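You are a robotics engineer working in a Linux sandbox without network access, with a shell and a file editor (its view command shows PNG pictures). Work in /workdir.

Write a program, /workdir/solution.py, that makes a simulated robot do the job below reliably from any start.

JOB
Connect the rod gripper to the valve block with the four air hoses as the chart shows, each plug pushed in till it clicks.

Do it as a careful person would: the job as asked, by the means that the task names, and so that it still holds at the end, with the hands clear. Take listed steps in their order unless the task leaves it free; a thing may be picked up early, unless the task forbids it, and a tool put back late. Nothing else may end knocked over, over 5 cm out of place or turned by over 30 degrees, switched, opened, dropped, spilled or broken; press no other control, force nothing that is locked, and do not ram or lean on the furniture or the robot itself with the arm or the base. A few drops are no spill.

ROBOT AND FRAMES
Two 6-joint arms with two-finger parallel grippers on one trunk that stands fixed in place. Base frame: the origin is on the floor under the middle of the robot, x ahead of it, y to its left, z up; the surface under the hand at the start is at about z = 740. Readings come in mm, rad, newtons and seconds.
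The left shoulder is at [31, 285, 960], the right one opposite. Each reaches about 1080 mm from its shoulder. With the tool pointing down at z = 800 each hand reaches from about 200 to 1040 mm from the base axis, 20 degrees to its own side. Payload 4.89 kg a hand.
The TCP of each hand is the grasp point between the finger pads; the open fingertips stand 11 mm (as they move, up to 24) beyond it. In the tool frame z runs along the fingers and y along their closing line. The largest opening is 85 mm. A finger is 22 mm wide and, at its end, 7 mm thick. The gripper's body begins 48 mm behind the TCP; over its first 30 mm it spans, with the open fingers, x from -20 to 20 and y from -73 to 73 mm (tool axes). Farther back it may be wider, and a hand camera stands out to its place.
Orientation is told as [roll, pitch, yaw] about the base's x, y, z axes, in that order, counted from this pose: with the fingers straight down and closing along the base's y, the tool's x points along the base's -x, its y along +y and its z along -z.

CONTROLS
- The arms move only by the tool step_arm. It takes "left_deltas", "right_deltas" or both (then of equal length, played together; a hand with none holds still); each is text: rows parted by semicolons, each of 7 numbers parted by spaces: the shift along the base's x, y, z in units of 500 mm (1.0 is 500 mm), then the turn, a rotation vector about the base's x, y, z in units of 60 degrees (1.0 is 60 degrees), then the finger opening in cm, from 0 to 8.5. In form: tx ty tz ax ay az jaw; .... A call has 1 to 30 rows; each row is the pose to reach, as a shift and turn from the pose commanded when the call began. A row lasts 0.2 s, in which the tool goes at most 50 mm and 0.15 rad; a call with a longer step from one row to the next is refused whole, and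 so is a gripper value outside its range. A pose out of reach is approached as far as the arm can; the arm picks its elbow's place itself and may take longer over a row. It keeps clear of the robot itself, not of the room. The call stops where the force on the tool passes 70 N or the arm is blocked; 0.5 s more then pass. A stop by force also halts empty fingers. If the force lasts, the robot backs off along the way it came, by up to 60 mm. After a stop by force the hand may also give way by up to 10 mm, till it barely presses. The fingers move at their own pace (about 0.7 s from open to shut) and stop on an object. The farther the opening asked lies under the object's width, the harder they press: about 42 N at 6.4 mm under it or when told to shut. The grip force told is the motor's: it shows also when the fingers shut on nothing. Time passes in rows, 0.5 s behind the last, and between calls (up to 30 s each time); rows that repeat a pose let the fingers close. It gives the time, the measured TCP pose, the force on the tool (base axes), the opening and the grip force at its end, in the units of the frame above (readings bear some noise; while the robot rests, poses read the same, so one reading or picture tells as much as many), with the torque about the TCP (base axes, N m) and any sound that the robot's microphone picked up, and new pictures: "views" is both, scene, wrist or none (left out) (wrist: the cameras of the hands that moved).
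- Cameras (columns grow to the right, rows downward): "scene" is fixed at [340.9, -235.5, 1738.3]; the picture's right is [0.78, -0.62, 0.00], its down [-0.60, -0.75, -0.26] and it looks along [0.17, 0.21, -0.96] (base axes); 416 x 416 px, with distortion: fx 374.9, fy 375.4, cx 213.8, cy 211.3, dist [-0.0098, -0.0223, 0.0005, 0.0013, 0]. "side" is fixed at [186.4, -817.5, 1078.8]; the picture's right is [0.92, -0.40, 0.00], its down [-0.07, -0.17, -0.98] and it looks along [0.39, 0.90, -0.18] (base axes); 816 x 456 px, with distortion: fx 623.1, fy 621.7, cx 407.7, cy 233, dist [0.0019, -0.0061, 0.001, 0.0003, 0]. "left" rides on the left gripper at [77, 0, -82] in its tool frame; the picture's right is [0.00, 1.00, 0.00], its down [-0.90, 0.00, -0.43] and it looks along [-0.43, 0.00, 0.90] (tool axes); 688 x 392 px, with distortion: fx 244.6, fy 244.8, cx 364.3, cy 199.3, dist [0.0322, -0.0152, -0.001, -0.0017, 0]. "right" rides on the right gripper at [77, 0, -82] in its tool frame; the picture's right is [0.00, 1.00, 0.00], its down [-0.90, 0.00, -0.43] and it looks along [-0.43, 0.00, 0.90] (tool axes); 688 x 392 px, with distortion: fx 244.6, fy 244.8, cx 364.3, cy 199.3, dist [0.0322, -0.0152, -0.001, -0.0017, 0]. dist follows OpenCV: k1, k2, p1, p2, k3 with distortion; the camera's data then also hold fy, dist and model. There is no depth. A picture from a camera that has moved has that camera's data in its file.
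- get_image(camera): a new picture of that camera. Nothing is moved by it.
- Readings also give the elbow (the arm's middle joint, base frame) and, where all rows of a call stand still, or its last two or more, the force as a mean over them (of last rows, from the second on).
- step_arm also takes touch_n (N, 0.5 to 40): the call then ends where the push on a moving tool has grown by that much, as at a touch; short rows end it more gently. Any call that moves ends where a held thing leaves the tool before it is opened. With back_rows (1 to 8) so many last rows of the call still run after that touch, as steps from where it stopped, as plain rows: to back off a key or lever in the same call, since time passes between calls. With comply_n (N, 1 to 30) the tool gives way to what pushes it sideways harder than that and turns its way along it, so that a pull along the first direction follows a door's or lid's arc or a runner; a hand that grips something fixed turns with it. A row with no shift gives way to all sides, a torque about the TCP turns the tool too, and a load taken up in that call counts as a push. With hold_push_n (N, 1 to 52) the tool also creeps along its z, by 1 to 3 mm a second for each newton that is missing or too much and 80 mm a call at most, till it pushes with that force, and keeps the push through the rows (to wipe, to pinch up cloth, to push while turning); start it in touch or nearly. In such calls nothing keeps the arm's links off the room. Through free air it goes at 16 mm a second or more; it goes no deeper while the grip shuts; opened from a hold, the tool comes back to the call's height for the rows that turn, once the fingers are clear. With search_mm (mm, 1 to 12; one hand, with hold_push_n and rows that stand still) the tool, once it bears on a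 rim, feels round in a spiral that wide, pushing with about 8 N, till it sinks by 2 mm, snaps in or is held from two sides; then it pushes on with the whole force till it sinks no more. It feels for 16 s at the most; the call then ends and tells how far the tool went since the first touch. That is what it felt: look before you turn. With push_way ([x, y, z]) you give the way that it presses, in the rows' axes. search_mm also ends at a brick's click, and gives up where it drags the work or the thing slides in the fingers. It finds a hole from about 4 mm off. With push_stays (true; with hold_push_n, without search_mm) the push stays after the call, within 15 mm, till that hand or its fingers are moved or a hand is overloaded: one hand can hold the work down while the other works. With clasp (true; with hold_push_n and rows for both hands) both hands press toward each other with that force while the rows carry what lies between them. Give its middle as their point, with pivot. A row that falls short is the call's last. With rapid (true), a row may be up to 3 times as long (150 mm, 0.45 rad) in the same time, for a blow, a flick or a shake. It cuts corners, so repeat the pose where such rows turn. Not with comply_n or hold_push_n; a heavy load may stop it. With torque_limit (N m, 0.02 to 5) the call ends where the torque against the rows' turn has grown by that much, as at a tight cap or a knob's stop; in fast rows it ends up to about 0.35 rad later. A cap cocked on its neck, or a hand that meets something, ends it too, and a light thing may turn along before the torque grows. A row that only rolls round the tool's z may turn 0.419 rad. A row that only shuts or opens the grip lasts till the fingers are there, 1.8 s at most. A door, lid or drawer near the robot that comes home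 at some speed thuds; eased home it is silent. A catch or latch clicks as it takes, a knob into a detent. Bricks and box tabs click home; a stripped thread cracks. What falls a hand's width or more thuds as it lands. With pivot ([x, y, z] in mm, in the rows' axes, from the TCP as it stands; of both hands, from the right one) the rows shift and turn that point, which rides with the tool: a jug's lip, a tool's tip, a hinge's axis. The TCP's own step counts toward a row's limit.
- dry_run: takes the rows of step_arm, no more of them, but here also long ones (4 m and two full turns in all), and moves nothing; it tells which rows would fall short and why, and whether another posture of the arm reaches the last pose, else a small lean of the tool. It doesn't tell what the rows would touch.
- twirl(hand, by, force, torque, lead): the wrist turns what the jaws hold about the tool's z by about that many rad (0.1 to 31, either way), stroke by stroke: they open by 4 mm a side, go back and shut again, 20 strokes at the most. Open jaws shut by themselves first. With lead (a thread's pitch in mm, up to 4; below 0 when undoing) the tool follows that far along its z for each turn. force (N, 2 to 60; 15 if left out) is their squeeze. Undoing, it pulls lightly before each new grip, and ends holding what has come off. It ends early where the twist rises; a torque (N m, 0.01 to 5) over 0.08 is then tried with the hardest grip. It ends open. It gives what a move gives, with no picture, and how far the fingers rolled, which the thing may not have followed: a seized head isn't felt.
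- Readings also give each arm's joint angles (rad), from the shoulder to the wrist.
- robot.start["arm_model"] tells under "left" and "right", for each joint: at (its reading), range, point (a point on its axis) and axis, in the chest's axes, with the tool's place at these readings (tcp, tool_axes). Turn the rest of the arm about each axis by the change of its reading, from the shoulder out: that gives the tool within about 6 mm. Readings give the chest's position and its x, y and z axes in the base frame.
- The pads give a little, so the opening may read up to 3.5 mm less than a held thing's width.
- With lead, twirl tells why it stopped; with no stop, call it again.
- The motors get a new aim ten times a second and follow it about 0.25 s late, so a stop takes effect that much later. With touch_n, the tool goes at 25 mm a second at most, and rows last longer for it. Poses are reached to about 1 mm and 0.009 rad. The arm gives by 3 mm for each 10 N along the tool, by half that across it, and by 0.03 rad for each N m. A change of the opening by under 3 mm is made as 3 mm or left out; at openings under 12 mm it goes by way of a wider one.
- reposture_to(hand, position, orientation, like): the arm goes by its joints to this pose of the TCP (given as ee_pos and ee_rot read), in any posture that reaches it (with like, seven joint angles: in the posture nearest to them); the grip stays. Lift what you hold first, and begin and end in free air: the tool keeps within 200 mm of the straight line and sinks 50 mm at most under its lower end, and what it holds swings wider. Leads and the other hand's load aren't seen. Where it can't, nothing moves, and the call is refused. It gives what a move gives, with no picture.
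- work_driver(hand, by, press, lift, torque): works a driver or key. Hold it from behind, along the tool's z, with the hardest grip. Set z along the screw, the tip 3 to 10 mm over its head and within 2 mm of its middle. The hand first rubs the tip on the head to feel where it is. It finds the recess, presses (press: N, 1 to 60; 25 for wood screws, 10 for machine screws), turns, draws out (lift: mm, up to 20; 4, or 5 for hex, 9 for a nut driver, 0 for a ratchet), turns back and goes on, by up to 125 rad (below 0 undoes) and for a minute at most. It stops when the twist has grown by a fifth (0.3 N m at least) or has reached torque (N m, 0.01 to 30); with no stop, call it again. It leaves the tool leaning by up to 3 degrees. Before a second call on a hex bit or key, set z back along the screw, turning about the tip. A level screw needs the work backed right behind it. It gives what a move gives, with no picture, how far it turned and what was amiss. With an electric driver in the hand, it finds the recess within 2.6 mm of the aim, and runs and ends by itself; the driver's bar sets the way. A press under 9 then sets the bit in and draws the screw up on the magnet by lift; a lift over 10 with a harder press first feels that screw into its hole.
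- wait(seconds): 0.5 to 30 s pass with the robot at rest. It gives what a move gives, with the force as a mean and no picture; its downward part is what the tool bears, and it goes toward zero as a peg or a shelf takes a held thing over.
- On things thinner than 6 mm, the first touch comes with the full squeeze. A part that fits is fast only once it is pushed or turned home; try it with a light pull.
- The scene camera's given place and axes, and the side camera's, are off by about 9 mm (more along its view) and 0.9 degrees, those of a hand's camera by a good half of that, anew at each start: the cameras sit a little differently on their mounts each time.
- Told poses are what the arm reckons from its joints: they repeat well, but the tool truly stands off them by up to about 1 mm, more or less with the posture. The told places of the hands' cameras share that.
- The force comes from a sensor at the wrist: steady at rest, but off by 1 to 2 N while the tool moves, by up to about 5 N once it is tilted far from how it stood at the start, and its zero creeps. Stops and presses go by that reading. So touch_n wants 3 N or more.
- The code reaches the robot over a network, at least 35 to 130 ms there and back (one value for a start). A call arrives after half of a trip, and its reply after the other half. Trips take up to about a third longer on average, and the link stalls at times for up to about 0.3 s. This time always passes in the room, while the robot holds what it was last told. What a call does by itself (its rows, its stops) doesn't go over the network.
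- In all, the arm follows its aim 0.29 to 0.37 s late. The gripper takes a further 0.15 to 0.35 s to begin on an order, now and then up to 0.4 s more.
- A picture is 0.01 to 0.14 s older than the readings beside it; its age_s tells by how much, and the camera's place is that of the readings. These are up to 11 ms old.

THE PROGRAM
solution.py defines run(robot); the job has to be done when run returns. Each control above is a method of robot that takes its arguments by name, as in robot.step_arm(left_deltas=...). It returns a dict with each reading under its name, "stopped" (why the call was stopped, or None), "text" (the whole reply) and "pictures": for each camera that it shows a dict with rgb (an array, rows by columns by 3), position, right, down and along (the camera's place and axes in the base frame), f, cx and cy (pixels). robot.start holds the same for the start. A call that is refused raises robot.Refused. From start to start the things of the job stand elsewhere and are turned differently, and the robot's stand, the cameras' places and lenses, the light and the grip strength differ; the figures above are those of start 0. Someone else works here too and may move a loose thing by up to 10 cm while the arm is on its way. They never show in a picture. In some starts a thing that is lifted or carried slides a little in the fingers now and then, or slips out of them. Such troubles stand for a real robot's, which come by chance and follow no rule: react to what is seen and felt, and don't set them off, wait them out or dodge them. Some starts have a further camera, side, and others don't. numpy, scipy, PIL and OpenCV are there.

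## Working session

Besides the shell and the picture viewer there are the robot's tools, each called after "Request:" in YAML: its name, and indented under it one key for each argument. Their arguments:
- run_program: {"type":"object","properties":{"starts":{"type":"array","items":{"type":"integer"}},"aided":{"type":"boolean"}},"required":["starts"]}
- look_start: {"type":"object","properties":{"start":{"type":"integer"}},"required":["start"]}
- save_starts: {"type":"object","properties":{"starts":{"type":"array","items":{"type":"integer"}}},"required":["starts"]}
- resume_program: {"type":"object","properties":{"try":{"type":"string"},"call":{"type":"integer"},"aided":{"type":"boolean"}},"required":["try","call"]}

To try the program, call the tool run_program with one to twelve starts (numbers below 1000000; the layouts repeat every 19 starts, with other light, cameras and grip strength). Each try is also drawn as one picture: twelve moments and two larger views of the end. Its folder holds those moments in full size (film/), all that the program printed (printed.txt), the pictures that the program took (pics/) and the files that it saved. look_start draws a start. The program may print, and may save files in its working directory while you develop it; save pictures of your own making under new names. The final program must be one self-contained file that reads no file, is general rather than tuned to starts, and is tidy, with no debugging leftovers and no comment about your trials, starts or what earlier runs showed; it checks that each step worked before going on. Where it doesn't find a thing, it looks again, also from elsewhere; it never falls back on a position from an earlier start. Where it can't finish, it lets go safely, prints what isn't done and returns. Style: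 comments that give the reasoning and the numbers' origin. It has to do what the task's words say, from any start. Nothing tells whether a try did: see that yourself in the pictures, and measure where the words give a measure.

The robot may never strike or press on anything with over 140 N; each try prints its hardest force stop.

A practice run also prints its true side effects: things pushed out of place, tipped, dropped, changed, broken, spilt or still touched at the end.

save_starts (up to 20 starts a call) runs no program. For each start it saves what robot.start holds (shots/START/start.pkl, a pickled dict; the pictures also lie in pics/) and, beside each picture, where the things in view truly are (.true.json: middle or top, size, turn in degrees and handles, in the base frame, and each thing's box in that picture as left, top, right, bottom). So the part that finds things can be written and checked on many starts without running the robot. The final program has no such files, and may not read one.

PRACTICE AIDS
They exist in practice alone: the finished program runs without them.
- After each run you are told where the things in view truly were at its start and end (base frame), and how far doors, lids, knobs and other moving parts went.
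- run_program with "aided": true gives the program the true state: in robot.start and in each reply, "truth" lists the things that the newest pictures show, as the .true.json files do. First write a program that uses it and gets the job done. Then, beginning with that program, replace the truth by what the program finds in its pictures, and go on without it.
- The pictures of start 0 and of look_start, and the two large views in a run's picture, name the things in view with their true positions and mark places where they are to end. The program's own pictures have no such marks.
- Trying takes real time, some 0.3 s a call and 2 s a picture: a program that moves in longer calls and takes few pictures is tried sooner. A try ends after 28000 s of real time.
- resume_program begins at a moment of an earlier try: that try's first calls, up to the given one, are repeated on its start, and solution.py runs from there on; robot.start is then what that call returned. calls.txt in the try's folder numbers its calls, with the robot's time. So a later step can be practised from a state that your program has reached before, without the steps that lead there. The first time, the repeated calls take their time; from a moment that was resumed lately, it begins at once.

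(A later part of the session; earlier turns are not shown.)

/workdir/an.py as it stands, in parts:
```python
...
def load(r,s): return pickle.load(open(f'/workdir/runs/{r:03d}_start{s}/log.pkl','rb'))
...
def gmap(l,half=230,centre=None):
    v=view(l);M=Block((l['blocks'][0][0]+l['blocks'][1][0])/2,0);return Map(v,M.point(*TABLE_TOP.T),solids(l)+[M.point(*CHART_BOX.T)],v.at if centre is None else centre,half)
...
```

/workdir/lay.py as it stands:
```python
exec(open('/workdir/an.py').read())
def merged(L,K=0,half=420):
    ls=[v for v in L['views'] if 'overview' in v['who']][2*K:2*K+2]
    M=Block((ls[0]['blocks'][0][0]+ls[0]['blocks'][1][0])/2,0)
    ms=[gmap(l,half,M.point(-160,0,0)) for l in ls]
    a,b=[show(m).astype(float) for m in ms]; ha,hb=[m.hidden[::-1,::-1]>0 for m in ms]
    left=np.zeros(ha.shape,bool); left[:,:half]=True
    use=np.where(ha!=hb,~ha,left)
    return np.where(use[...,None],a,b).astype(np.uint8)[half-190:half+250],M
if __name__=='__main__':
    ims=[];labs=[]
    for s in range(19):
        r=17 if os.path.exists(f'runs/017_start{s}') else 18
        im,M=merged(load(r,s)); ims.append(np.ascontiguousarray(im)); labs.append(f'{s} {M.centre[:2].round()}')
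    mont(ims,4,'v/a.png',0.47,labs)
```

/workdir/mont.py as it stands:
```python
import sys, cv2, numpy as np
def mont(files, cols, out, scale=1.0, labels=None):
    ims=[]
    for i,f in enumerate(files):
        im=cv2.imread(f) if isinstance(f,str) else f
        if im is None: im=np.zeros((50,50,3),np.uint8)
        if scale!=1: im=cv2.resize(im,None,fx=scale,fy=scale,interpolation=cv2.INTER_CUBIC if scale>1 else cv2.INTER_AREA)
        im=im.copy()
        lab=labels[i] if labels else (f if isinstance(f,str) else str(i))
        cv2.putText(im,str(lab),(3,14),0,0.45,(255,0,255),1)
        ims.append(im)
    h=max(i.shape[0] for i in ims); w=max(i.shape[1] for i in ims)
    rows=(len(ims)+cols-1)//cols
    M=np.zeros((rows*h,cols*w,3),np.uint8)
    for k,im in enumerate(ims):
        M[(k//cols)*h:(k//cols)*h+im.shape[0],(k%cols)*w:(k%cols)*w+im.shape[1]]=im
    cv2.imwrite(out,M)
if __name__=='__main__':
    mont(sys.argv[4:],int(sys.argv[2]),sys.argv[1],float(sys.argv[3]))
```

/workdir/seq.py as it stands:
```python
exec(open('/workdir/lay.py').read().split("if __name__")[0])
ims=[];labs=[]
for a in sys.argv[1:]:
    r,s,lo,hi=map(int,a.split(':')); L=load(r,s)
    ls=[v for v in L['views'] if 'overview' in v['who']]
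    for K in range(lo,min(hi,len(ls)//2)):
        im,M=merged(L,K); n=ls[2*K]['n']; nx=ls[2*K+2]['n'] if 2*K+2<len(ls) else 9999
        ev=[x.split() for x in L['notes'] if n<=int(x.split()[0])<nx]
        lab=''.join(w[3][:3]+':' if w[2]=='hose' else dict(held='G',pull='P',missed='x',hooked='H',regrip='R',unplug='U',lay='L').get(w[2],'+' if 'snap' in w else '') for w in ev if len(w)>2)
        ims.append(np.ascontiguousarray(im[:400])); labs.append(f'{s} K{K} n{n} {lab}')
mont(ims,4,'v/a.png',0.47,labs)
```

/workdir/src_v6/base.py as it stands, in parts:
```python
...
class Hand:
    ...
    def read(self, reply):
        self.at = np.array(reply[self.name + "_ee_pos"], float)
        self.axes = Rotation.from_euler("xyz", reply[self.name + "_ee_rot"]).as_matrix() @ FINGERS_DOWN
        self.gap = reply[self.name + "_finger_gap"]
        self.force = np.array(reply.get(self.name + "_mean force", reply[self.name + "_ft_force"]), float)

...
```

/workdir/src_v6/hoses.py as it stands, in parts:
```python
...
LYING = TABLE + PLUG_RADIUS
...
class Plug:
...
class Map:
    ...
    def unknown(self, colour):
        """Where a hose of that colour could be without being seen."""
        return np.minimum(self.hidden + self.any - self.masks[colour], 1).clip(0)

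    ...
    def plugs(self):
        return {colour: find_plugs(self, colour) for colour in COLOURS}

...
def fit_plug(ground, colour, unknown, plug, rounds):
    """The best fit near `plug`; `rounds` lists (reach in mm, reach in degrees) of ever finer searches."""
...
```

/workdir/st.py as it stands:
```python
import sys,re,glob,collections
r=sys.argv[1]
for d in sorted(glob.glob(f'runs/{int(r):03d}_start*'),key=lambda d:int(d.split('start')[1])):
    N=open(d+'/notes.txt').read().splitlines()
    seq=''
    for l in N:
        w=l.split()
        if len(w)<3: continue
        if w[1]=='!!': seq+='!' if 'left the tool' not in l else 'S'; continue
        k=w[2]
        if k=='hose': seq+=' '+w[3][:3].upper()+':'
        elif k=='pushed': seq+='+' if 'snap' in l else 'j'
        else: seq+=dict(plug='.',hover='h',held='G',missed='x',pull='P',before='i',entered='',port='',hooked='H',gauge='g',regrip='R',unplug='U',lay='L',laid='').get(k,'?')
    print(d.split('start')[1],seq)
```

Request:
run_program:
  starts: [19,20,21,23,26,28,29,30,46,52,54,56]
  aided: true

```text
start 19: the program ran to its end; ended at 737 s after 417 calls; force stops 0; side effects: none; picture: runs/023_start19/film.png
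truly, at the start (base frame, mm): blue air hose middle [420.0, -87.0, 745.0]; blue hose plug middle [552.0, -45.0, 747.0], turned -82.0 degrees; blue hose plug middle [553.0, -92.0, 747.0], turned -81.0 degrees; yellow air hose middle [499.0, 233.0, 743.0]; yellow hose plug middle [634.0, 217.0, 747.0], turned -106.0 degrees; yellow hose plug middle [623.0, 176.0, 747.0], turned -106.0 degrees; red air hose middle [435.0, 65.0, 743.0]; red hose plug middle [569.0, 40.0, 747.0], turned -109.0 degrees; red hose plug middle [555.0, 0.0, 747.0], turned -109.0 degrees; black air hose middle [455.0, -151.0, 745.0]; black hose plug middle [582.0, -194.0, 747.0], turned -117.0 degrees; black hose plug middle [573.0, -210.0, 747.0], turned -109.0 degrees; hose chart middle [896.0, -37.0, 928.0], turned -87.0 degrees
truly, at the end (base frame, mm): blue air hose middle [543.0, -31.0, 770.0]; blue hose plug middle [657.0, 118.0, 786.0], turned -88.0 degrees; blue hose plug middle [657.0, -181.0, 786.0], turned -92.0 degrees; yellow air hose middle [529.0, -14.0, 763.0]; yellow hose plug middle [657.0, 80.0, 786.0], turned -89.0 degrees; yellow hose plug middle [657.0, -105.0, 786.0], turned -91.0 degrees; red air hose middle [538.0, -88.0, 764.0]; red hose plug middle [657.0, 42.0, 786.0], turned -89.0 degrees; red hose plug middle [657.0, -219.0, 786.0], turned -91.0 degrees; black air hose middle [526.0, -63.0, 770.0]; black hose plug middle [657.0, 5.0, 786.0], turned -90.0 degrees; black hose plug middle [657.0, -143.0, 786.0], turned -90.0 degrees
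All four hoses are connected.

start 20: the program ran to its end; ended at 507 s after 307 calls; force stops 0; side effects: none; picture: runs/023_start20/film.png
truly, at the start (base frame, mm): blue air hose middle [461.0, -103.0, 745.0]; blue hose plug middle [597.0, -99.0, 747.0], turned -97.0 degrees; blue hose plug middle [591.0, -141.0, 747.0], turned -98.0 degrees; yellow air hose middle [409.0, 173.0, 743.0]; yellow hose plug middle [534.0, 120.0, 747.0], turned -122.0 degrees; yellow hose plug middle [512.0, 85.0, 747.0], turned -122.0 degrees; red air hose middle [455.0, -43.0, 745.0]; red hose plug middle [588.0, -8.0, 747.0], turned -84.0 degrees; red hose plug middle [589.0, -48.0, 747.0], turned -83.0 degrees; black air hose middle [380.0, -223.0, 743.0]; black hose plug middle [515.0, -228.0, 747.0], turned -101.0 degrees; black hose plug middle [507.0, -270.0, 747.0], turned -101.0 degrees
truly, at the end (base frame, mm): blue air hose middle [545.0, -30.0, 773.0]; blue hose plug middle [657.0, 119.0, 786.0], turned -90.0 degrees; blue hose plug middle [657.0, -181.0, 786.0], turned -90.0 degrees; yellow air hose middle [529.0, -13.0, 764.0]; yellow hose plug middle [657.0, 81.0, 786.0], turned -89.0 degrees; yellow hose plug middle [657.0, -105.0, 786.0], turned -91.0 degrees; red air hose middle [537.0, -88.0, 771.0]; red hose plug middle [657.0, 43.0, 786.0], turned -90.0 degrees; red hose plug middle [657.0, -219.0, 786.0], turned -90.0 degrees; black air hose middle [527.0, -69.0, 764.0]; black hose plug middle [657.0, 5.0, 786.0], turned -89.0 degrees; black hose plug middle [657.0, -143.0, 786.0], turned -91.0 degrees; hose chart middle [890.0, 66.0, 928.0], turned -85.0 degrees
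All four hoses are connected.

start 21: the program ran to its end; ended at 389 s after 265 calls; force stops 0; side effects: none; picture: runs/023_start21/film.png
truly, at the start (base frame, mm): blue air hose middle [320.0, -156.0, 746.0]; blue hose plug middle [438.0, -115.0, 747.0], turned -62.0 degrees; blue hose plug middle [460.0, -150.0, 747.0], turned -63.0 degrees; yellow air hose middle [364.0, 203.0, 743.0]; yellow hose plug middle [484.0, 139.0, 747.0], turned -127.0 degrees; yellow hose plug middle [458.0, 105.0, 747.0], turned -127.0 degrees; red air hose middle [308.0, -8.0, 743.0]; red hose plug middle [439.0, 28.0, 747.0], turned -84.0 degrees; red hose plug middle [444.0, -14.0, 747.0], turned -84.0 degrees; black air hose middle [266.0, -218.0, 743.0]; black hose plug middle [391.0, -200.0, 747.0], turned -95.0 degrees; black hose plug middle [408.0, -233.0, 747.0], turned -90.0 degrees; hose chart middle [799.0, -80.0, 928.0], turned -86.0 degrees
truly, at the end (base frame, mm): blue air hose middle [446.0, -26.0, 765.0]; blue hose plug middle [556.0, 118.0, 785.0], turned -88.0 degrees; blue hose plug middle [557.0, -181.0, 786.0], turned -91.0 degrees; yellow air hose middle [428.0, -12.0, 767.0]; yellow hose plug middle [557.0, 81.0, 786.0], turned -90.0 degrees; yellow hose plug middle [557.0, -105.0, 786.0], turned -90.0 degrees; red air hose middle [437.0, -89.0, 764.0]; red hose plug middle [557.0, 42.0, 786.0], turned -88.0 degrees; red hose plug middle [557.0, -219.0, 786.0], turned -92.0 degrees; black air hose middle [427.0, -69.0, 766.0]; black hose plug middle [557.0, 5.0, 786.0], turned -90.0 degrees; black hose plug middle [557.0, -143.0, 786.0], turned -90.0 degrees
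All four hoses are connected.

start 23: the program ran to its end; ended at 628 s after 382 calls; force stops 0; side effects: none; picture: runs/023_start23/film.png
truly, at the start (base frame, mm): blue air hose middle [413.0, -36.0, 748.0]; blue hose plug middle [552.0, -32.0, 747.0], turned -96.0 degrees; blue hose plug middle [537.0, -92.0, 747.0], turned -105.0 degrees; yellow air hose middle [392.0, 222.0, 743.0]; yellow hose plug middle [523.0, 186.0, 747.0], turned -114.0 degrees; yellow hose plug middle [505.0, 148.0, 747.0], turned -114.0 degrees; red air hose middle [404.0, -9.0, 743.0]; red hose plug middle [519.0, 63.0, 747.0], turned -65.0 degrees; red hose plug middle [522.0, 48.0, 747.0], turned -54.0 degrees; black air hose middle [476.0, -203.0, 743.0]; black hose plug middle [605.0, -242.0, 747.0], turned -115.0 degrees; black hose plug middle [587.0, -280.0, 747.0], turned -115.0 degrees; hose chart middle [825.0, -82.0, 928.0], turned -93.0 degrees
truly, at the end (base frame, mm): blue air hose middle [497.0, 10.0, 766.0]; blue hose plug middle [607.0, 168.0, 786.0], turned -88.0 degrees; blue hose plug middle [607.0, -131.0, 786.0], turned -91.0 degrees; yellow air hose middle [477.0, 36.0, 765.0]; yellow hose plug middle [606.0, 130.0, 786.0], turned -88.0 degrees; yellow hose plug middle [606.0, -55.0, 786.0], turned -92.0 degrees; red air hose middle [487.0, -31.0, 772.0]; red hose plug middle [607.0, 93.0, 785.0], turned -90.0 degrees; red hose plug middle [607.0, -169.0, 786.0], turned -91.0 degrees; black air hose middle [476.0, -20.0, 767.0]; black hose plug middle [607.0, 55.0, 786.0], turned -89.0 degrees; black hose plug middle [607.0, -93.0, 786.0], turned -90.0 degrees; hose chart middle [825.0, -82.0, 928.0], turned -93.0 degrees
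All four hoses are connected.

start 26: the program ran to its end; ended at 398 s after 261 calls; force stops 0; side effects: none; picture: runs/023_start26/film.png
truly, at the start (base frame, mm): blue air hose middle [273.0, 8.0, 743.0]; blue hose plug middle [408.0, 51.0, 747.0], turned -84.0 degrees; blue hose plug middle [406.0, -32.0, 747.0], turned -94.0 degrees; yellow air hose middle [370.0, 229.0, 743.0]; yellow hose plug middle [504.0, 251.0, 747.0], turned -90.0 degrees; yellow hose plug middle [504.0, 209.0, 747.0], turned -90.0 degrees; red air hose middle [333.0, 20.0, 745.0]; red hose plug middle [460.0, 74.0, 747.0], turned -78.0 degrees; red hose plug middle [474.0, -4.0, 747.0], turned -90.0 degrees; black air hose middle [353.0, -230.0, 743.0]; black hose plug middle [487.0, -209.0, 747.0], turned -90.0 degrees; black hose plug middle [487.0, -251.0, 747.0], turned -90.0 degrees; hose chart middle [787.0, -29.0, 928.0], turned -95.0 degrees
truly, at the end (base frame, mm): blue air hose middle [445.0, 18.0, 766.0]; blue hose plug middle [557.0, 168.0, 786.0], turned -89.0 degrees; blue hose plug middle [557.0, -131.0, 786.0], turned -91.0 degrees; yellow air hose middle [428.0, 38.0, 767.0]; yellow hose plug middle [557.0, 131.0, 786.0], turned -89.0 degrees; yellow hose plug middle [557.0, -55.0, 786.0], turned -90.0 degrees; red air hose middle [437.0, -38.0, 764.0]; red hose plug middle [556.0, 92.0, 786.0], turned -88.0 degrees; red hose plug middle [556.0, -169.0, 786.0], turned -92.0 degrees; black air hose middle [427.0, -18.0, 766.0]; black hose plug middle [557.0, 55.0, 786.0], turned -90.0 degrees; black hose plug middle [557.0, -93.0, 786.0], turned -90.0 degrees
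All four hoses are connected.

start 28: the program ran to its end; ended at 739 s after 406 calls; force stops 0; side effects: none; picture: runs/023_start28/film.png
truly, at the start (base frame, mm): blue air hose middle [370.0, -47.0, 743.0]; blue hose plug middle [501.0, -89.0, 747.0], turned -118.0 degrees; blue hose plug middle [480.0, -120.0, 747.0], turned -111.0 degrees; yellow air hose middle [408.0, 152.0, 743.0]; yellow hose plug middle [543.0, 139.0, 747.0], turned -104.0 degrees; yellow hose plug middle [532.0, 98.0, 747.0], turned -104.0 degrees; red air hose middle [412.0, 15.0, 746.0]; red hose plug middle [546.0, 46.0, 747.0], turned -83.0 degrees; red hose plug middle [545.0, 10.0, 747.0], turned -82.0 degrees; black air hose middle [486.0, -168.0, 743.0]; black hose plug middle [601.0, -96.0, 747.0], turned -67.0 degrees; black hose plug middle [617.0, -135.0, 747.0], turned -67.0 degrees; hose chart middle [871.0, -81.0, 928.0], turned -90.0 degrees
truly, at the end (base frame, mm): blue air hose middle [545.0, -32.0, 775.0]; blue hose plug middle [657.0, -181.0, 786.0], turned 89.0 degrees; blue hose plug middle [657.0, 119.0, 786.0], turned 90.0 degrees; yellow air hose middle [528.0, -13.0, 765.0]; yellow hose plug middle [657.0, 81.0, 786.0], turned -89.0 degrees; yellow hose plug middle [657.0, -105.0, 786.0], turned -91.0 degrees; red air hose middle [537.0, -88.0, 771.0]; red hose plug middle [657.0, 43.0, 786.0], turned -90.0 degrees; red hose plug middle [657.0, -219.0, 786.0], turned -90.0 degrees; black air hose middle [527.0, -69.0, 763.0]; black hose plug middle [657.0, 5.0, 786.0], turned -90.0 degrees; black hose plug middle [657.0, -143.0, 786.0], turned -90.0 degrees; hose chart middle [871.0, -81.0, 928.0], turned -90.0 degrees
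All four hoses are connected.

start 29: the program ran to its end; ended at 470 s after 282 calls; force stops 0; side effects: none; picture: runs/023_start29/film.png
truly, at the start (base frame, mm): blue air hose middle [347.0, -53.0, 743.0]; blue hose plug middle [466.0, 3.0, 747.0], turned -64.0 degrees; blue hose plug middle [484.0, -35.0, 747.0], turned -64.0 degrees; yellow air hose middle [331.0, 330.0, 743.0]; yellow hose plug middle [465.0, 311.0, 747.0], turned -107.0 degrees; yellow hose plug middle [453.0, 271.0, 747.0], turned -107.0 degrees; red air hose middle [387.0, 123.0, 743.0]; red hose plug middle [522.0, 105.0, 747.0], turned -107.0 degrees; red hose plug middle [510.0, 64.0, 747.0], turned -107.0 degrees; black air hose middle [308.0, -141.0, 743.0]; black hose plug middle [421.0, -66.0, 747.0], turned -65.0 degrees; black hose plug middle [439.0, -104.0, 747.0], turned -65.0 degrees; hose chart middle [791.0, 232.0, 928.0], turned -89.0 degrees
truly, at the end (base frame, mm): blue air hose middle [463.0, 123.0, 773.0]; blue hose plug middle [557.0, -31.0, 786.0], turned -92.0 degrees; blue hose plug middle [557.0, 268.0, 786.0], turned -87.0 degrees; yellow air hose middle [429.0, 136.0, 767.0]; yellow hose plug middle [557.0, 231.0, 786.0], turned -90.0 degrees; yellow hose plug middle [557.0, 45.0, 786.0], turned -90.0 degrees; red air hose middle [438.0, 61.0, 764.0]; red hose plug middle [557.0, 192.0, 786.0], turned -89.0 degrees; red hose plug middle [557.0, -69.0, 786.0], turned -92.0 degrees; black air hose middle [426.0, 83.0, 766.0]; black hose plug middle [557.0, 155.0, 786.0], turned -90.0 degrees; black hose plug middle [557.0, 7.0, 786.0], turned -91.0 degrees; hose chart middle [791.0, 232.0, 928.0], turned -89.0 degrees
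All four hoses are connected.

start 30: the program ran to its end; ended at 417 s after 258 calls; force stops 0; side effects: none; picture: runs/023_start30/film.png
truly, at the start (base frame, mm): blue air hose middle [353.0, -16.0, 743.0]; blue hose plug middle [462.0, 64.0, 747.0], turned -63.0 degrees; blue hose plug middle [481.0, 26.0, 747.0], turned -63.0 degrees; yellow air hose middle [377.0, 327.0, 743.0]; yellow hose plug middle [511.0, 347.0, 747.0], turned -90.0 degrees; yellow hose plug middle [511.0, 305.0, 747.0], turned -90.0 degrees; red air hose middle [425.0, 132.0, 743.0]; red hose plug middle [520.0, 229.0, 747.0], turned -53.0 degrees; red hose plug middle [546.0, 195.0, 747.0], turned -53.0 degrees; black air hose middle [439.0, -193.0, 743.0]; black hose plug middle [561.0, -133.0, 747.0], turned -73.0 degrees; black hose plug middle [573.0, -173.0, 747.0], turned -73.0 degrees; hose chart middle [835.0, 207.0, 928.0], turned -82.0 degrees
truly, at the end (base frame, mm): blue air hose middle [496.0, 120.0, 763.0]; blue hose plug middle [607.0, 268.0, 786.0], turned -89.0 degrees; blue hose plug middle [607.0, -31.0, 786.0], turned -91.0 degrees; yellow air hose middle [479.0, 138.0, 765.0]; yellow hose plug middle [607.0, 231.0, 786.0], turned -90.0 degrees; yellow hose plug middle [607.0, 45.0, 786.0], turned -91.0 degrees; red air hose middle [488.0, 61.0, 764.0]; red hose plug middle [607.0, 193.0, 786.0], turned -90.0 degrees; red hose plug middle [607.0, -69.0, 786.0], turned -91.0 degrees; black air hose middle [476.0, 82.0, 766.0]; black hose plug middle [607.0, 155.0, 786.0], turned -90.0 degrees; black hose plug middle [607.0, 7.0, 786.0], turned -90.0 degrees; hose chart middle [835.0, 207.0, 928.0], turned -82.0 degrees
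All four hoses are connected.

start 46: the program ran to its end; ended at 495 s after 278 calls; force stops 0; side effects: none; picture: runs/023_start46/film.png
truly, at the start (base frame, mm): blue air hose middle [301.0, -3.0, 743.0]; blue hose plug middle [425.0, 52.0, 747.0], turned -75.0 degrees; blue hose plug middle [436.0, 11.0, 747.0], turned -75.0 degrees; yellow air hose middle [356.0, 242.0, 743.0]; yellow hose plug middle [491.0, 252.0, 747.0], turned -94.0 degrees; yellow hose plug middle [488.0, 211.0, 747.0], turned -95.0 degrees; red air hose middle [343.0, 149.0, 743.0]; red hose plug middle [477.0, 165.0, 747.0], turned -92.0 degrees; red hose plug middle [476.0, 123.0, 747.0], turned -92.0 degrees; black air hose middle [384.0, -50.0, 743.0]; black hose plug middle [509.0, 8.0, 747.0], turned -84.0 degrees; black hose plug middle [513.0, -34.0, 747.0], turned -84.0 degrees; hose chart middle [776.0, -9.0, 928.0], turned -92.0 degrees
truly, at the end (base frame, mm): blue air hose middle [446.0, 70.0, 763.0]; blue hose plug middle [557.0, 219.0, 786.0], turned -89.0 degrees; blue hose plug middle [557.0, -81.0, 786.0], turned -91.0 degrees; yellow air hose middle [428.0, 89.0, 769.0]; yellow hose plug middle [557.0, 181.0, 786.0], turned -90.0 degrees; yellow hose plug middle [557.0, -5.0, 786.0], turned -90.0 degrees; red air hose middle [437.0, 11.0, 770.0]; red hose plug middle [557.0, 143.0, 786.0], turned -90.0 degrees; red hose plug middle [557.0, -119.0, 786.0], turned -91.0 degrees; black air hose middle [428.0, 16.0, 764.0]; black hose plug middle [557.0, 105.0, 786.0], turned -90.0 degrees; black hose plug middle [557.0, -43.0, 786.0], turned -91.0 degrees; hose chart middle [776.0, -9.0, 928.0], turned -92.0 degrees
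All four hoses are connected.

start 52: the program ran to its end; ended at 826 s after 463 calls; force stops 0; side effects: none; picture: runs/023_start52/film.png
truly, at the start (base frame, mm): blue air hose middle [280.0, -71.0, 743.0]; blue hose plug middle [400.0, -42.0, 747.0], turned -92.0 degrees; blue hose plug middle [423.0, -72.0, 747.0], turned -84.0 degrees; yellow air hose middle [299.0, 114.0, 743.0]; yellow hose plug middle [426.0, 162.0, 747.0], turned -78.0 degrees; yellow hose plug middle [434.0, 121.0, 747.0], turned -78.0 degrees; red air hose middle [344.0, 6.0, 743.0]; red hose plug middle [477.0, 3.0, 747.0], turned -94.0 degrees; red hose plug middle [474.0, -39.0, 747.0], turned -95.0 degrees; black air hose middle [303.0, -222.0, 743.0]; black hose plug middle [432.0, -181.0, 747.0], turned -81.0 degrees; black hose plug middle [439.0, -222.0, 747.0], turned -81.0 degrees; hose chart middle [788.0, -109.0, 928.0], turned -86.0 degrees
truly, at the end (base frame, mm): blue air hose middle [445.0, -32.0, 763.0]; blue hose plug middle [557.0, 118.0, 786.0], turned -89.0 degrees; blue hose plug middle [557.0, -181.0, 786.0], turned -91.0 degrees; yellow air hose middle [428.0, -14.0, 765.0]; yellow hose plug middle [557.0, 81.0, 786.0], turned -90.0 degrees; yellow hose plug middle [557.0, -105.0, 786.0], turned -91.0 degrees; red air hose middle [542.0, -44.0, 803.0]; red hose plug middle [556.0, 42.0, 786.0], turned -89.0 degrees; red hose plug middle [556.0, -218.0, 786.0], turned -93.0 degrees; black air hose middle [427.0, -70.0, 763.0]; black hose plug middle [557.0, 5.0, 786.0], turned -90.0 degrees; black hose plug middle [557.0, -143.0, 785.0], turned -90.0 degrees; hose chart middle [788.0, -109.0, 928.0], turned -86.0 degrees
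All four hoses are connected.

start 54: the program ran to its end; ended at 656 s after 345 calls; force stops 0; side effects: none; picture: runs/023_start54/film.png
truly, at the start (base frame, mm): blue air hose middle [357.0, -19.0, 743.0]; blue hose plug middle [492.0, -18.0, 747.0], turned -99.0 degrees; blue hose plug middle [486.0, -59.0, 747.0], turned -99.0 degrees; yellow air hose middle [441.0, 214.0, 746.0]; yellow hose plug middle [566.0, 259.0, 747.0], turned -79.0 degrees; yellow hose plug middle [574.0, 241.0, 747.0], turned -71.0 degrees; red air hose middle [359.0, 131.0, 745.0]; red hose plug middle [487.0, 123.0, 747.0], turned -107.0 degrees; red hose plug middle [492.0, 91.0, 747.0], turned -96.0 degrees; black air hose middle [382.0, -219.0, 743.0]; black hose plug middle [517.0, -223.0, 747.0], turned -101.0 degrees; black hose plug middle [510.0, -265.0, 747.0], turned -101.0 degrees; hose chart middle [807.0, -10.0, 928.0], turned -93.0 degrees
truly, at the end (base frame, mm): blue air hose middle [445.0, 18.0, 763.0]; blue hose plug middle [557.0, 168.0, 786.0], turned -88.0 degrees; blue hose plug middle [557.0, -131.0, 786.0], turned -91.0 degrees; yellow air hose middle [428.0, 38.0, 766.0]; yellow hose plug middle [557.0, 131.0, 786.0], turned -89.0 degrees; yellow hose plug middle [557.0, -55.0, 786.0], turned -90.0 degrees; red air hose middle [436.0, -38.0, 771.0]; red hose plug middle [557.0, 93.0, 786.0], turned -89.0 degrees; red hose plug middle [557.0, -169.0, 786.0], turned -90.0 degrees; black air hose middle [427.0, -18.0, 763.0]; black hose plug middle [557.0, 55.0, 786.0], turned -90.0 degrees; black hose plug middle [557.0, -93.0, 786.0], turned -91.0 degrees
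All four hoses are connected.

start 56: the program ran to its end; ended at 470 s after 268 calls; force stops 0; side effects: none; picture: runs/023_start56/film.png
truly, at the start (base frame, mm): blue air hose middle [478.0, -143.0, 743.0]; blue hose plug middle [610.0, -109.0, 747.0], turned -85.0 degrees; blue hose plug middle [613.0, -151.0, 747.0], turned -85.0 degrees; yellow air hose middle [490.0, 173.0, 745.0]; yellow hose plug middle [619.0, 156.0, 749.0], turned 89.0 degrees; yellow hose plug middle [611.0, 120.0, 747.0], turned 63.0 degrees; red air hose middle [530.0, 82.0, 743.0]; red hose plug middle [657.0, 45.0, 747.0], turned -116.0 degrees; red hose plug middle [651.0, 17.0, 747.0], turned -111.0 degrees; black air hose middle [564.0, -342.0, 743.0]; black hose plug middle [699.0, -333.0, 747.0], turned -95.0 degrees; black hose plug middle [696.0, -375.0, 747.0], turned -95.0 degrees
truly, at the end (base frame, mm): blue air hose middle [595.0, -80.0, 764.0]; blue hose plug middle [707.0, 68.0, 786.0], turned -89.0 degrees; blue hose plug middle [707.0, -231.0, 786.0], turned -92.0 degrees; yellow air hose middle [579.0, -63.0, 768.0]; yellow hose plug middle [707.0, -155.0, 786.0], turned 90.0 degrees; yellow hose plug middle [707.0, 31.0, 786.0], turned 91.0 degrees; red air hose middle [588.0, -139.0, 764.0]; red hose plug middle [707.0, -7.0, 786.0], turned -90.0 degrees; red hose plug middle [707.0, -269.0, 786.0], turned -91.0 degrees; black air hose middle [576.0, -121.0, 767.0]; black hose plug middle [707.0, -45.0, 786.0], turned -90.0 degrees; black hose plug middle [707.0, -193.0, 786.0], turned -90.0 degrees
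All four hoses are connected.
```

```bash
cd /workdir; cp -r src src_v7; python3 st.py 23; for d in runs/023_start*; do grep -h " laid \|!!" $d/notes.txt | sed "s/^/${d#*start} /" | sed 's/\[[0-9.-]*, 20[0-9]\.0, 6[0-9]\.0\]//; s/ s0.00//' | cut -c1-110; done
```

```text
19  RED:.hG.hGgij+gi+ YEL:.hG.hGgi+gi+ BLU:.hGL.hGgi+gij+ BLA:...PL BLA:.hG.hL.h.L.hGgRGgRGgigigiL.hGgij+gij+
20  YEL:.hG.hGgi+gij+ BLA:.hG.hGgi+gi+ RED:.h...PL BLU:...PL BLU:.hG.hGgij+gi+ RED:.hG.hGgi+gi+
21  RED:.hG.hGgij+gij+ BLU:.hGL.hGgigRGgi+gij+ BLA:.hG.hGgi+gi+ YEL:.hG.hGgi+gij+
23  BLU:.hG.hGgi+gij+ YEL:.hG.hGgij+gij+ RED:...PLHH RED:...PLHH BLA:..hG.hGgi+gi+ RED:...PL RED:...PL RED:.hG.hGgijjjgi+gij+
26  RED:.hG.hGgi+gij+ BLU:.hGLH BLU:.hGL.hGgi+gi+ BLA:.hG.hGgi+gi+ YEL:.hG.hGgi+gi+
28  BLA:.hG.hGgij+gij+ YEL:.hG.hGgij+gij+ RED:...PL RED:...PL RED:...PL BLU:...PL BLU:.hG.hGgi+gij+ RED:...PL RED:.hG.hGgi+gi+
29  RED:.hG.hGgi+gij+ BLU:.hGL.h.hGgi+gi+ YEL:.hG.hGgi+gi+ BLA:...PL BLA:.hG.hGgi+gi+
30  BLU:.hG.hGgi+gi+ RED:.hGL.hGgij+gi+ YEL:.hG.hGgij+gi+ BLA:.hG.L.hGgi+gij+
46  BLU:.hG.L.hGgi+gij+ BLA:.hGL.hGgi+gi+ RED:.hGL.hGgij+gi+ YEL:..hGL.hGgi+gij+
52  BLU:..hG.hGgi+gij+ RED:.hGL.hGgij+gi+ BLA:..hG.hGgij+gigij+ YEL:.hGL.hGgijjjgi+gHRx YEL:.U!L.hGgRGgigi+gHRx YEL:U!L.hGgij+gRGgi+
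54  BLU:.hG.hGgi+gij+ BLA:.hG.hGgi+gi+ RED:.hGL.L.L. RED:...PL YEL:.hGL.hGgij+gRGgi+ RED:.hG.hGgi+gij+
56  BLU:.hG.hGgi+gi+ RED:.hGL.hGgij+gi+ YEL:.hGL.hGgij+gi+ BLA:..hGL.hGgij+gij+
19 146 t228 laid blue (520.7 141.5 -22)  [4.0, 4.0, 0.0]
19 213 t355 laid black (555.7 197.6 -22) [-10.0, -29.0, 0.0] [-63.0, -98.0, 22.0]
19 250 t438 laid black (520.7 127.5 22) [5.0, 4.0, 0.0] [76.0, 202.0, 88.0]
19 270 t488 laid black (401.8 -96.5 62) [9.0, 4.0, 0.0] [76.0, 201.0, 89.0]
19 373 t678 laid black (471.8 -194.5 -42)  [-11.0, -9.0, 1.0]
20 160 t250 laid red (535.6 -201.2 22) [16.0, -2.0, 0.0] [34.0, 148.0, 45.0]
20 193 t324 laid blue (563.9 -285.1 2) [10.0, 4.0, 0.0] [31.0, 143.0, 30.0]
21 95 t145 laid blue (483.6 -124.7 -22)  [-50.0, -1.0, 0.0]
23 276 t443 laid red (519.9 226.5 -22) [3.0, 28.0, 0.0] [-2.0, 12.0, 0.0]
23 310 t522 laid red (442.9 156.6 -42) [28.0, 130.0, 14.0] [21.0, 6.0, 0.0]
26 115 t185 laid blue (420.8 121.7 22) [-7.0, -4.0, 0.0] 
28 158 t236 laid red (527.5 -201.4 22) [-7.0, 4.0, 0.0] [19.0, 88.0, 3.0]
28 192 t321 laid red (492.9 253.6 42) [3.0, 4.0, 0.0] [29.0, 125.0, 23.0]
28 226 t403 laid red (583.5 -194.4 22) [20.0, 3.0, 0.0] [30.0, 123.0, 42.0]
28 260 t484 laid blue (527.8 148.6 -22) [10.0, 2.0, 0.0] [24.0, 101.0, 2.0]
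28 347 t646 laid red (527.4 -271.4 22) [7.0, 9.0, 0.0] [26.0, 130.0, 12.0]
29 94 t153 laid blue (484.0 95.9 22)  [9.0, 52.0, 1.0]
29 222 t377 laid black (427.4 -205.0 -22) [27.0, 135.0, 15.0] [-14.0, 3.0, 0.0]
30 93 t143 laid red (344.7 102.9 62) [-9.0, -3.0, 0.0] 
30 212 t350 laid black (344.7 102.9 -62)  [0.0, 6.0, 0.0]
46 44 t68 laid blue (448.4 59.9 -2)  [3.0, 4.0, 0.0]
46 107 t182 laid black (420.3 -101.1 -22)  [4.0, -8.0, 0.0]
46 168 t294 laid red (294.4 53.0 62) [-6.0, 28.0, 0.0] 
46 236 t429 laid yellow (420.6 241.9 -22)  [-3.0, -2.0, 0.0]
52 97 t158 laid red (309.1 -47.0 62) [4.0, 18.0, 0.0] 
52 229 t395 laid yellow (421.3 -200.9 22) [1.0, -9.0, 0.0] 
52 294 !! ['get_hold', 'unplug', 'go'] stopped None heard pop
52 305 t545 laid yellow (295.0 -19.1 62) [1.0, 23.0, 0.0] 
52 391 !! ['get_hold', 'unplug', 'go'] stopped None heard pop
52 402 t720 laid yellow (449.3 -242.9 22) [11.0, 1.0, 0.0] 
54 146 t226 laid red (421.9 -151.5 -22) [1.0, 74.0, 0.0] 
54 157 t268 laid red (470.9 -165.4 -22) [29.0, 60.0, 26.0] 
54 168 t309 laid red (372.8 -123.7 -42) [2.0, 75.0, 1.0] 
54 205 t408 laid red (469.2 359.6 -22) [31.0, 147.0, 52.0] [-2.0, 7.0, 0.0]
54 232 t482 laid yellow (421.8 -137.5 -22)  [2.0, -6.0, 0.0]
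56 92 t147 laid red (444.5 -97.2 62) [-7.0, 7.0, 0.0] 
56 156 t274 laid yellow (444.5 -97.2 62)  [-9.0, -20.0, 0.0]
56 223 t400 laid black (444.5 -132.2 62) [-0.0, 2.0, 0.0] 
```

```bash
cd /workdir && python3 seq.py 23:19:0:9 23:28:0:9 23:52:0:10 && echo ok
```

```text
ok
```

View /workdir/v/a.png

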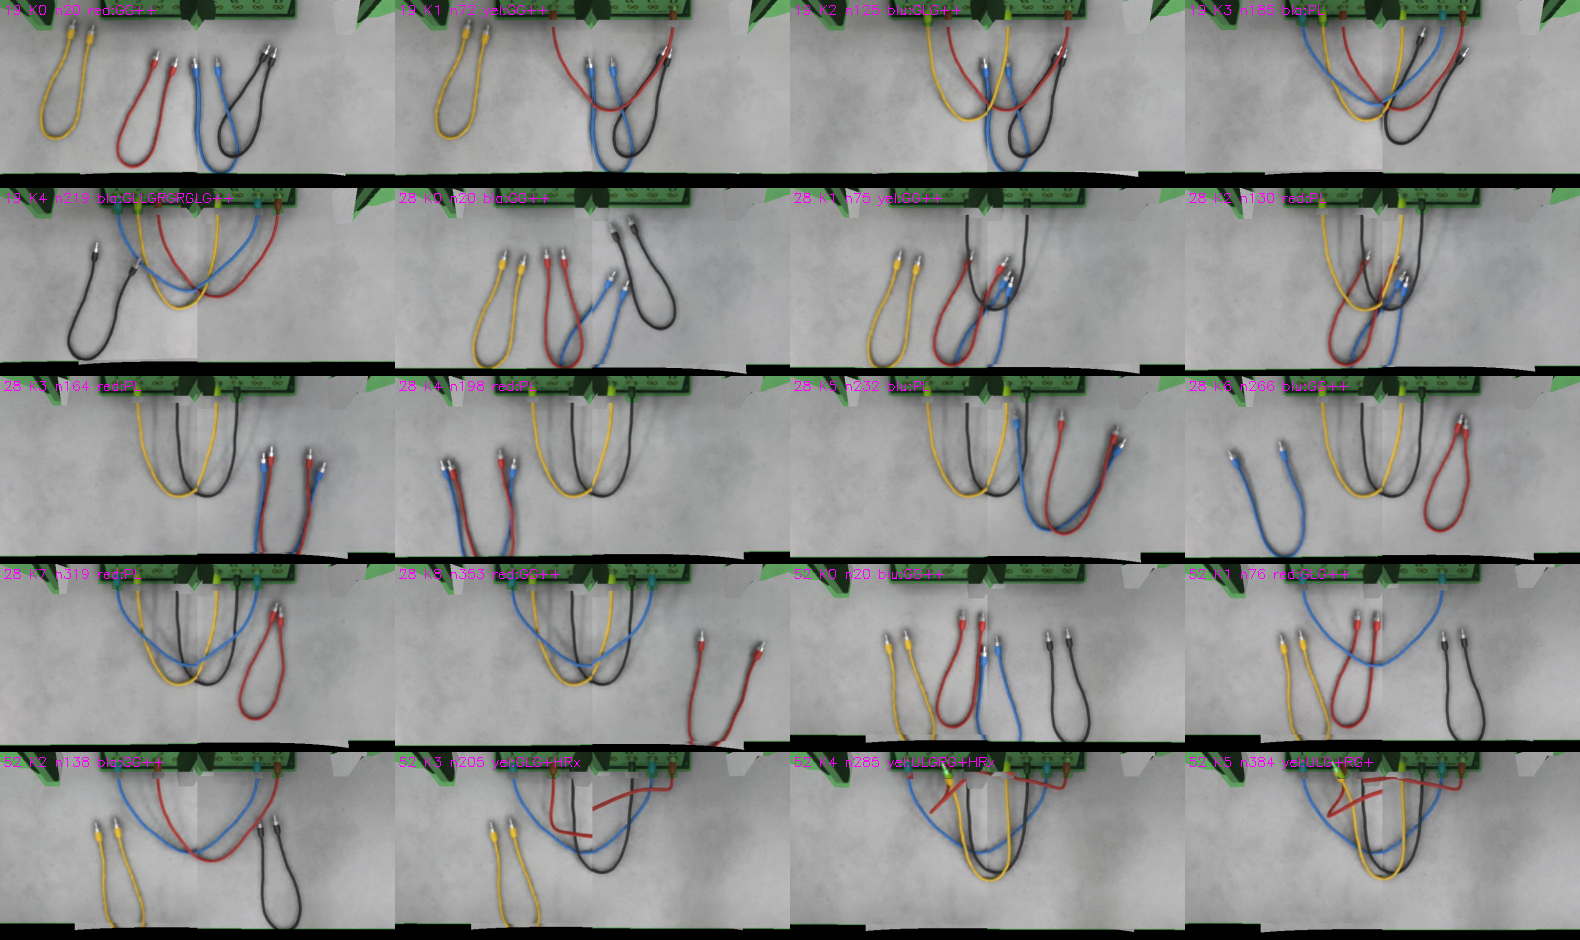

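```bash
cd /workdir && f(){ awk -v a=$2 -v b=$3 '$1>=a && $1<=b' runs/023_start$1/notes.txt | grep -v "before\|hover\|port" | cut -c1-125 | sed "s/^/$1: /"; }; f 19 186 360; f 21 100 135; f 54 120 150
```

```text
19: 186 t290 hose black (617.5 -132.9 -19 s0.97) (575.7 -220.2 -38 s0.89) True {'bla': 339}
19: 189 t298 plug black left (616.9 -132.4 -20 s0.94) 3.90 0.25 21.50
19: 192 t303 plug black right (575.7 -220.6 -40 s0.89) -4.00 -1.00 19.00
19: 195 t308 plug black left (616.6 -132.3 -20 s0.92) 4.36 0.00 21.00
19: 197 t310 pull black right (616.0 -131.8 -20 s0.97) 31 14.00 [0.0, 0.0, 0.0]
19: 203 t323 lay black right 1 195.50 19.84 (555.7 197.6 -22 s0.00)
19: 213 t355 laid black (555.7 197.6 -22 s0.00) [-10.0, -29.0, 0.0] [-63.0, -98.0, 22.0]
19: 220 t366 hose black (559.0 166.8 -10 s0.94) (526.3 83.7 -30 s0.91) False {'bla': 266}
19: 223 t373 plug black right (530.8 83.3 -29 s0.99) 4.54 0.00 22.00
19: 229 t382 held right tiperr[2.1 27.7] pitch 18 13.20
19: 234 t391 plug black left (561.5 148.9 19 s0.99) 4.95 -0.25 21.50
19: 241 t399 lay black right -1 0 14.24 (520.7 127.5 22 s0.00)
19: 250 t438 laid black (520.7 127.5 22 s0.00) [5.0, 4.0, 0.0] [76.0, 202.0, 88.0]
19: 252 t441 plug black left (523.2 121.8 28 s0.99) 5.08 0.00 21.00
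19: 261 t451 plug black left (546.6 41.7 14 s0.88) -4.00 -1.00 19.00
19: 261 t451 lay black right -1 0 15.68 (401.8 -96.5 62 s0.00)
19: 270 t488 laid black (401.8 -96.5 62 s0.00) [9.0, 4.0, 0.0] [76.0, 201.0, 89.0]
19: 273 t493 plug black left (450.3 -123.2 60 s0.99) 4.92 0.25 21.50
19: 280 t505 held left tiperr[0.7 -0.5] pitch 0 14.00
19: 290 t522 gauge black right tiperr[0.1 32.3] pitch 28 -4.50 None
19: 297 t540 regrip
19: 301 t546 held right tiperr[8.1 -2.6] pitch -10 14.00
19: 307 t554 gauge black right tiperr[3.0 -1.1] pitch -9 0.00 [2.2, -6.2] [5.8, 5.3, -10.8]
19: 314 t572 regrip
19: 318 t578 held right tiperr[7.2 -2.4] pitch -9 14.00
19: 328 t590 gauge black right tiperr[5.6 13.1] pitch 18 -13.50 None
19: 332 t594 entered -3.22 [-19.7, -0.7, -5.5]
19: 339 t600 gauge black right tiperr[2.5 18.1] pitch 28 -13.50 None
19: 343 t604 entered 0.50 [-16.0, 0.0, -3.1]
19: 350 t609 gauge black right tiperr[-0.7 22.8] pitch 36 -13.50 None
19: 354 t614 entered 1.24 [-15.4, 1.0, -3.3]
21: 103 t156 held right tiperr[0.6 -0.6] pitch 0 14.00
21: 109 t164 gauge blue left tiperr[1.9 -1.4] pitch 10 0.00 [1.2, -18.6] [-1.6, -0.5, 9.1]
21: 113 t168 entered 2.45 [-15.3, 1.4, 4.9]
21: 116 t171 gauge blue left tiperr[1.6 -1.4] pitch 11 0.00 [-1.0, -21.2] [-1.7, -0.5, 10.5]
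21: 122 t186 regrip
21: 126 t192 held left tiperr[3.9 -0.6] pitch 0 14.00
21: 132 t202 gauge blue left tiperr[1.8 -0.9] pitch 0 0.00 [0.8, -12.6] [2.6, 1.4, -1.4]
54: 120 t162 pushed -0.84 [-0.1, 1.5] 12.72 [-13.9, -0.4, 0.6] snap
54: 127 t169 hose red (491.3 92.5 -3 s0.92) (487.3 124.9 -19 s0.90) True {'red': 420, 'yel': 761}
54: 129 t175 plug red left (492.3 91.0 -6 s0.93) 4.01 0.00 21.00
54: 135 t185 held left tiperr[-0.4 -0.6] pitch 0 13.70
54: 137 t187 lay red left 1 0 12.08 (421.9 -151.5 -22 s0.00)
54: 146 t226 laid red (421.9 -151.5 -22 s0.00) [1.0, 74.0, 0.0] [73.0, 202.0, 67.0]
54: 148 t228 plug red right (391.7 -85.8 -41 s0.96) -3.34 -1.00 19.00
54: 148 t228 lay red left 1 0 13.20 (470.9 -165.4 -22 s0.00)
```

```bash
cd /workdir && cat > q2.py <<'EOF'
exec(open('/workdir/an.py').read())
r=int(sys.argv[1])
for d in sorted(glob.glob(f'runs/{r:03d}_start*')):
    L=pickle.load(open(d+'/log.pkl','rb'))
    for x in L['notes']:
        if 'hooked' in x:
            n=int(x.split()[0])
            for m in L['moves']:
                if m['n']==n: print(d.split('start')[1],m['n'],[w for w in m['who'] if w!='go'][-2:],round(m['kw']['touch_n'],1),*[f'{h[0]} goal{g} at{p} F{f}' for h,(g,p,f,gap) in m['hands'].items()])
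EOF
python3 q2.py 23; grep -h " pull " runs/023_start*/notes.txt | cut -c1-80; python3 seq.py 23:23:2:7 23:54:1:5 23:26:1:3 23:21:1:2 && echo ok
```

```text
23 152 ['hoist', 'carry'] 8.2 l goal[ 416.9   27.7 1012. ] at[418.9  27.9 916.2] F[ 4.5  0.9 -4.9]
23 154 ['lay_down', 'carry'] 7.1 l goal[345.1 -11.4 832. ] at[396.7  16.5 864.2] F[ 3.8  1.9 -2.8]
23 183 ['hoist', 'carry'] 8.2 l goal[ 406.7   27.9 1012. ] at[408.3  28.1 896.7] F[ 6.3 -0.3 -4.4]
23 185 ['lay_down', 'carry'] 6.9 l goal[352.1 -25.4 832. ] at[393.4  14.7 851. ] F[ 5.6  1.4 -2.9]
26 86 ['hoist', 'carry'] 9.4 r goal[ 391.8  -31.4 1112. ] at[393.5 -31.8 917.5] F[ 4.4  1.6 -4.2]
52 276 ['lay_down', 'carry'] 6.0 l goal[442.1 121.1 832. ] at[474.5  94.7 831.4] F[ 1.1 -3.4 -1.8]
52 372 ['lay_down', 'carry'] 6.0 l goal[407.1 114.1 832. ] at[459.7  93.8 832.1] F[ 2.2 -3.7 -1.8]
197 t310 pull black right (616.0 -131.8 -20 s0.97) 31 14.00 [0.0, 0.0, 0.0]
145 t202 pull red right (590.3 -44.3 7 s0.93) 9 12.50 [0.0, 0.0, 0.0]
177 t278 pull blue right (597.4 -138.8 -22 s0.74) 11 12.00 [0.0, 0.0, 0.0]
143 t190 pull red left (518.1 62.0 24 s0.90) 14 12.00 [0.0, 0.0, 0.0]
174 t249 pull red left (524.7 42.6 3 s0.92) 16 14.00 [0.0, 0.0, 0.0]
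261 t399 pull red left (526.5 36.5 -2 s0.93) 23 14.50 [0.0, 0.0, 0.0]
295 t477 pull red left (518.5 257.2 -4 s0.93) 13 13.00 [0.0, 0.0, 0.0]
142 t190 pull red right (533.6 -76.2 -26 s0.94) 18 17.00 [0.0, 0.0, 0.0]
177 t272 pull red right (519.9 -288.8 -4 s0.94) 15 14.50 [0.0, 0.0, 0.0]
210 t352 pull red left (520.9 143.7 6 s0.94) 13 16.00 [0.0, 0.0, 0.0]
244 t436 pull blue right (602.1 -111.3 9 s0.95) 22 14.00 [0.0, 0.0, 0.0]
332 t602 pull red right (582.7 -227.4 -1 s0.94) 13 13.00 [0.0, 0.0, 0.0]
206 t327 pull black right (424.7 -86.8 14 s0.97) 13 13.00 [0.0, 0.0, 0.0]
191 t358 pull red left (372.0 -34.6 -39 s0.93) 10 13.50 [0.0, 0.0, 0.0]
ok
```

View /workdir/v/a.png

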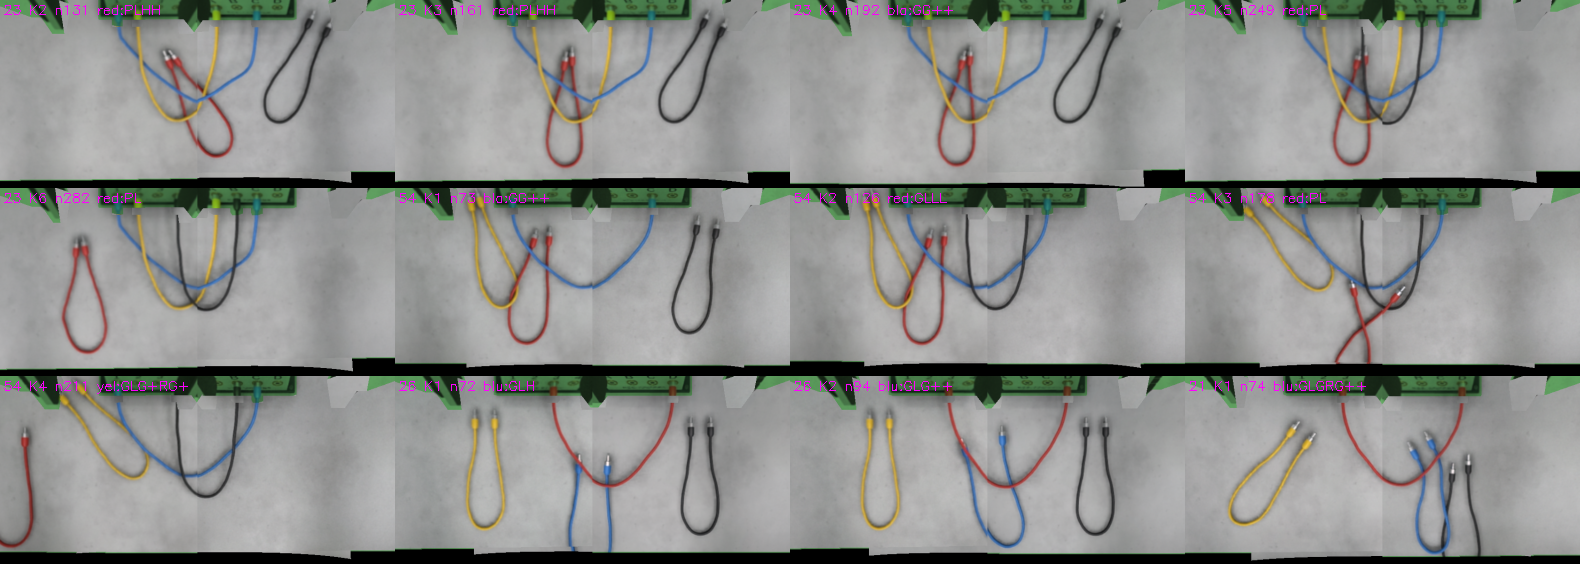

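```bash
cd /workdir && cat > q10.py <<'EOF'
exec(open('/workdir/an.py').read())
for r,s,n in((23,54,129),(22,16,129)):
    L=load(r,s); l=[v for v in L['views'] if 'look_down' in v['who'] and v['n']>=n-1][0]; g=gmap(l)
    guess=Plug([487.3,124.9,LYING],-19); t=fit_plug(g,'red',g.unknown('red'),guess,[(3,12),(1.2,4)])
    print(l['n'],l['tool'][0],[(p.centre[:2].round(),round(p.score,2)) for p in g.plugs['red']+[t]])
EOF
python3 q10.py; echo; grep -h -A1 "regrip" runs/01[78]_start*/notes.txt runs/02[23]_start*/notes.txt | grep held | awk '{print $5,$6,"p"$8}' | tr '\n' ';'; echo; echo raised:; grep -h -A1 " hover " runs/01[78]_start*/notes.txt runs/02[23]_start*/notes.txt | awk '/hover/{r=$(NF-1);e=$NF;next} r>3{print r,e,$3,$5,$6,"p"$8; r=0}' | sort -n | tr '\n' ';'
```

```text
129 [509.3 121.5 930.1] [(array([492.,  91.]), np.float64(0.93)), (array([489., 122.]), np.float64(0.72)), (array([489., 122.]), np.float64(0.72))]
129 [513.3  89.6 929.8] [(array([492.,  91.]), np.float64(0.94)), (array([487., 122.]), np.float64(0.78)), (array([487., 122.]), np.float64(0.78))]

tiperr[4.2 1.5] p0;tiperr[1.7 -1.7] p-5;tiperr[14.3 -2.6] p-13;tiperr[4.3 19.7] p2;tiperr[6.6 13.7] p-3;tiperr[7.1 -1.9] p-11;tiperr[5.7 -2.9] p-11;tiperr[2.1 -0.4] p0;tiperr[3.9 -0.8] p0;tiperr[4.7 -0.3] p0;tiperr[0.9 -5.0] p-14;tiperr[4.4 -4.1] p-14;tiperr[-1.0 -4.1] p-20;tiperr[1.3 -5.4] p-21;tiperr[-0.6 -5.9] p-22;tiperr[1.2 -4.5] p-21;tiperr[8.1 -2.6] p-10;tiperr[7.2 -2.4] p-9;tiperr[3.9 -0.6] p0;tiperr[6.6 -1.2] p-3;tiperr[3.8 -0.4] p0;tiperr[5.8 0.1] p0;
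raised:
3.62 5.58 plug right (541.9 p24;4.38 5.46 plug left (463.4 p22;4.73 16.26 lay right -1 p14.24;4.81 12.11 plug left (490.2 p46;5.10 9.14 plug right (315.5 p-76;5.56 10.68 lay right -1 p14.32;6.77 2.69 plug right (402.5 p-65;7.07 14.71 plug left (546.6 p14;8.39 10.48 plug right (452.5 p-50;9.21 11.50 plug right (402.2 p-64;9.28 11.20 plug right (402.9 p-64;9.34 9.70 plug right (455.3 p-49;9.51 9.59 plug right (453.3 p-49;10.37 9.27 plug left (451.6 p35;11.54 0.23 held tiperr[0.3 11.1] p2;12.53 11.92 plug right (375.0 p-60;13.95 9.97 gauge left tiperr[0.3 ppitch;16.23 0.21 held tiperr[0.7 0.4] p1;18.35 5.07    p;21.48 0.42 held tiperr[1.5 25.2] p9;24.81 0.24 held tiperr[2.1 27.7] p18;
```

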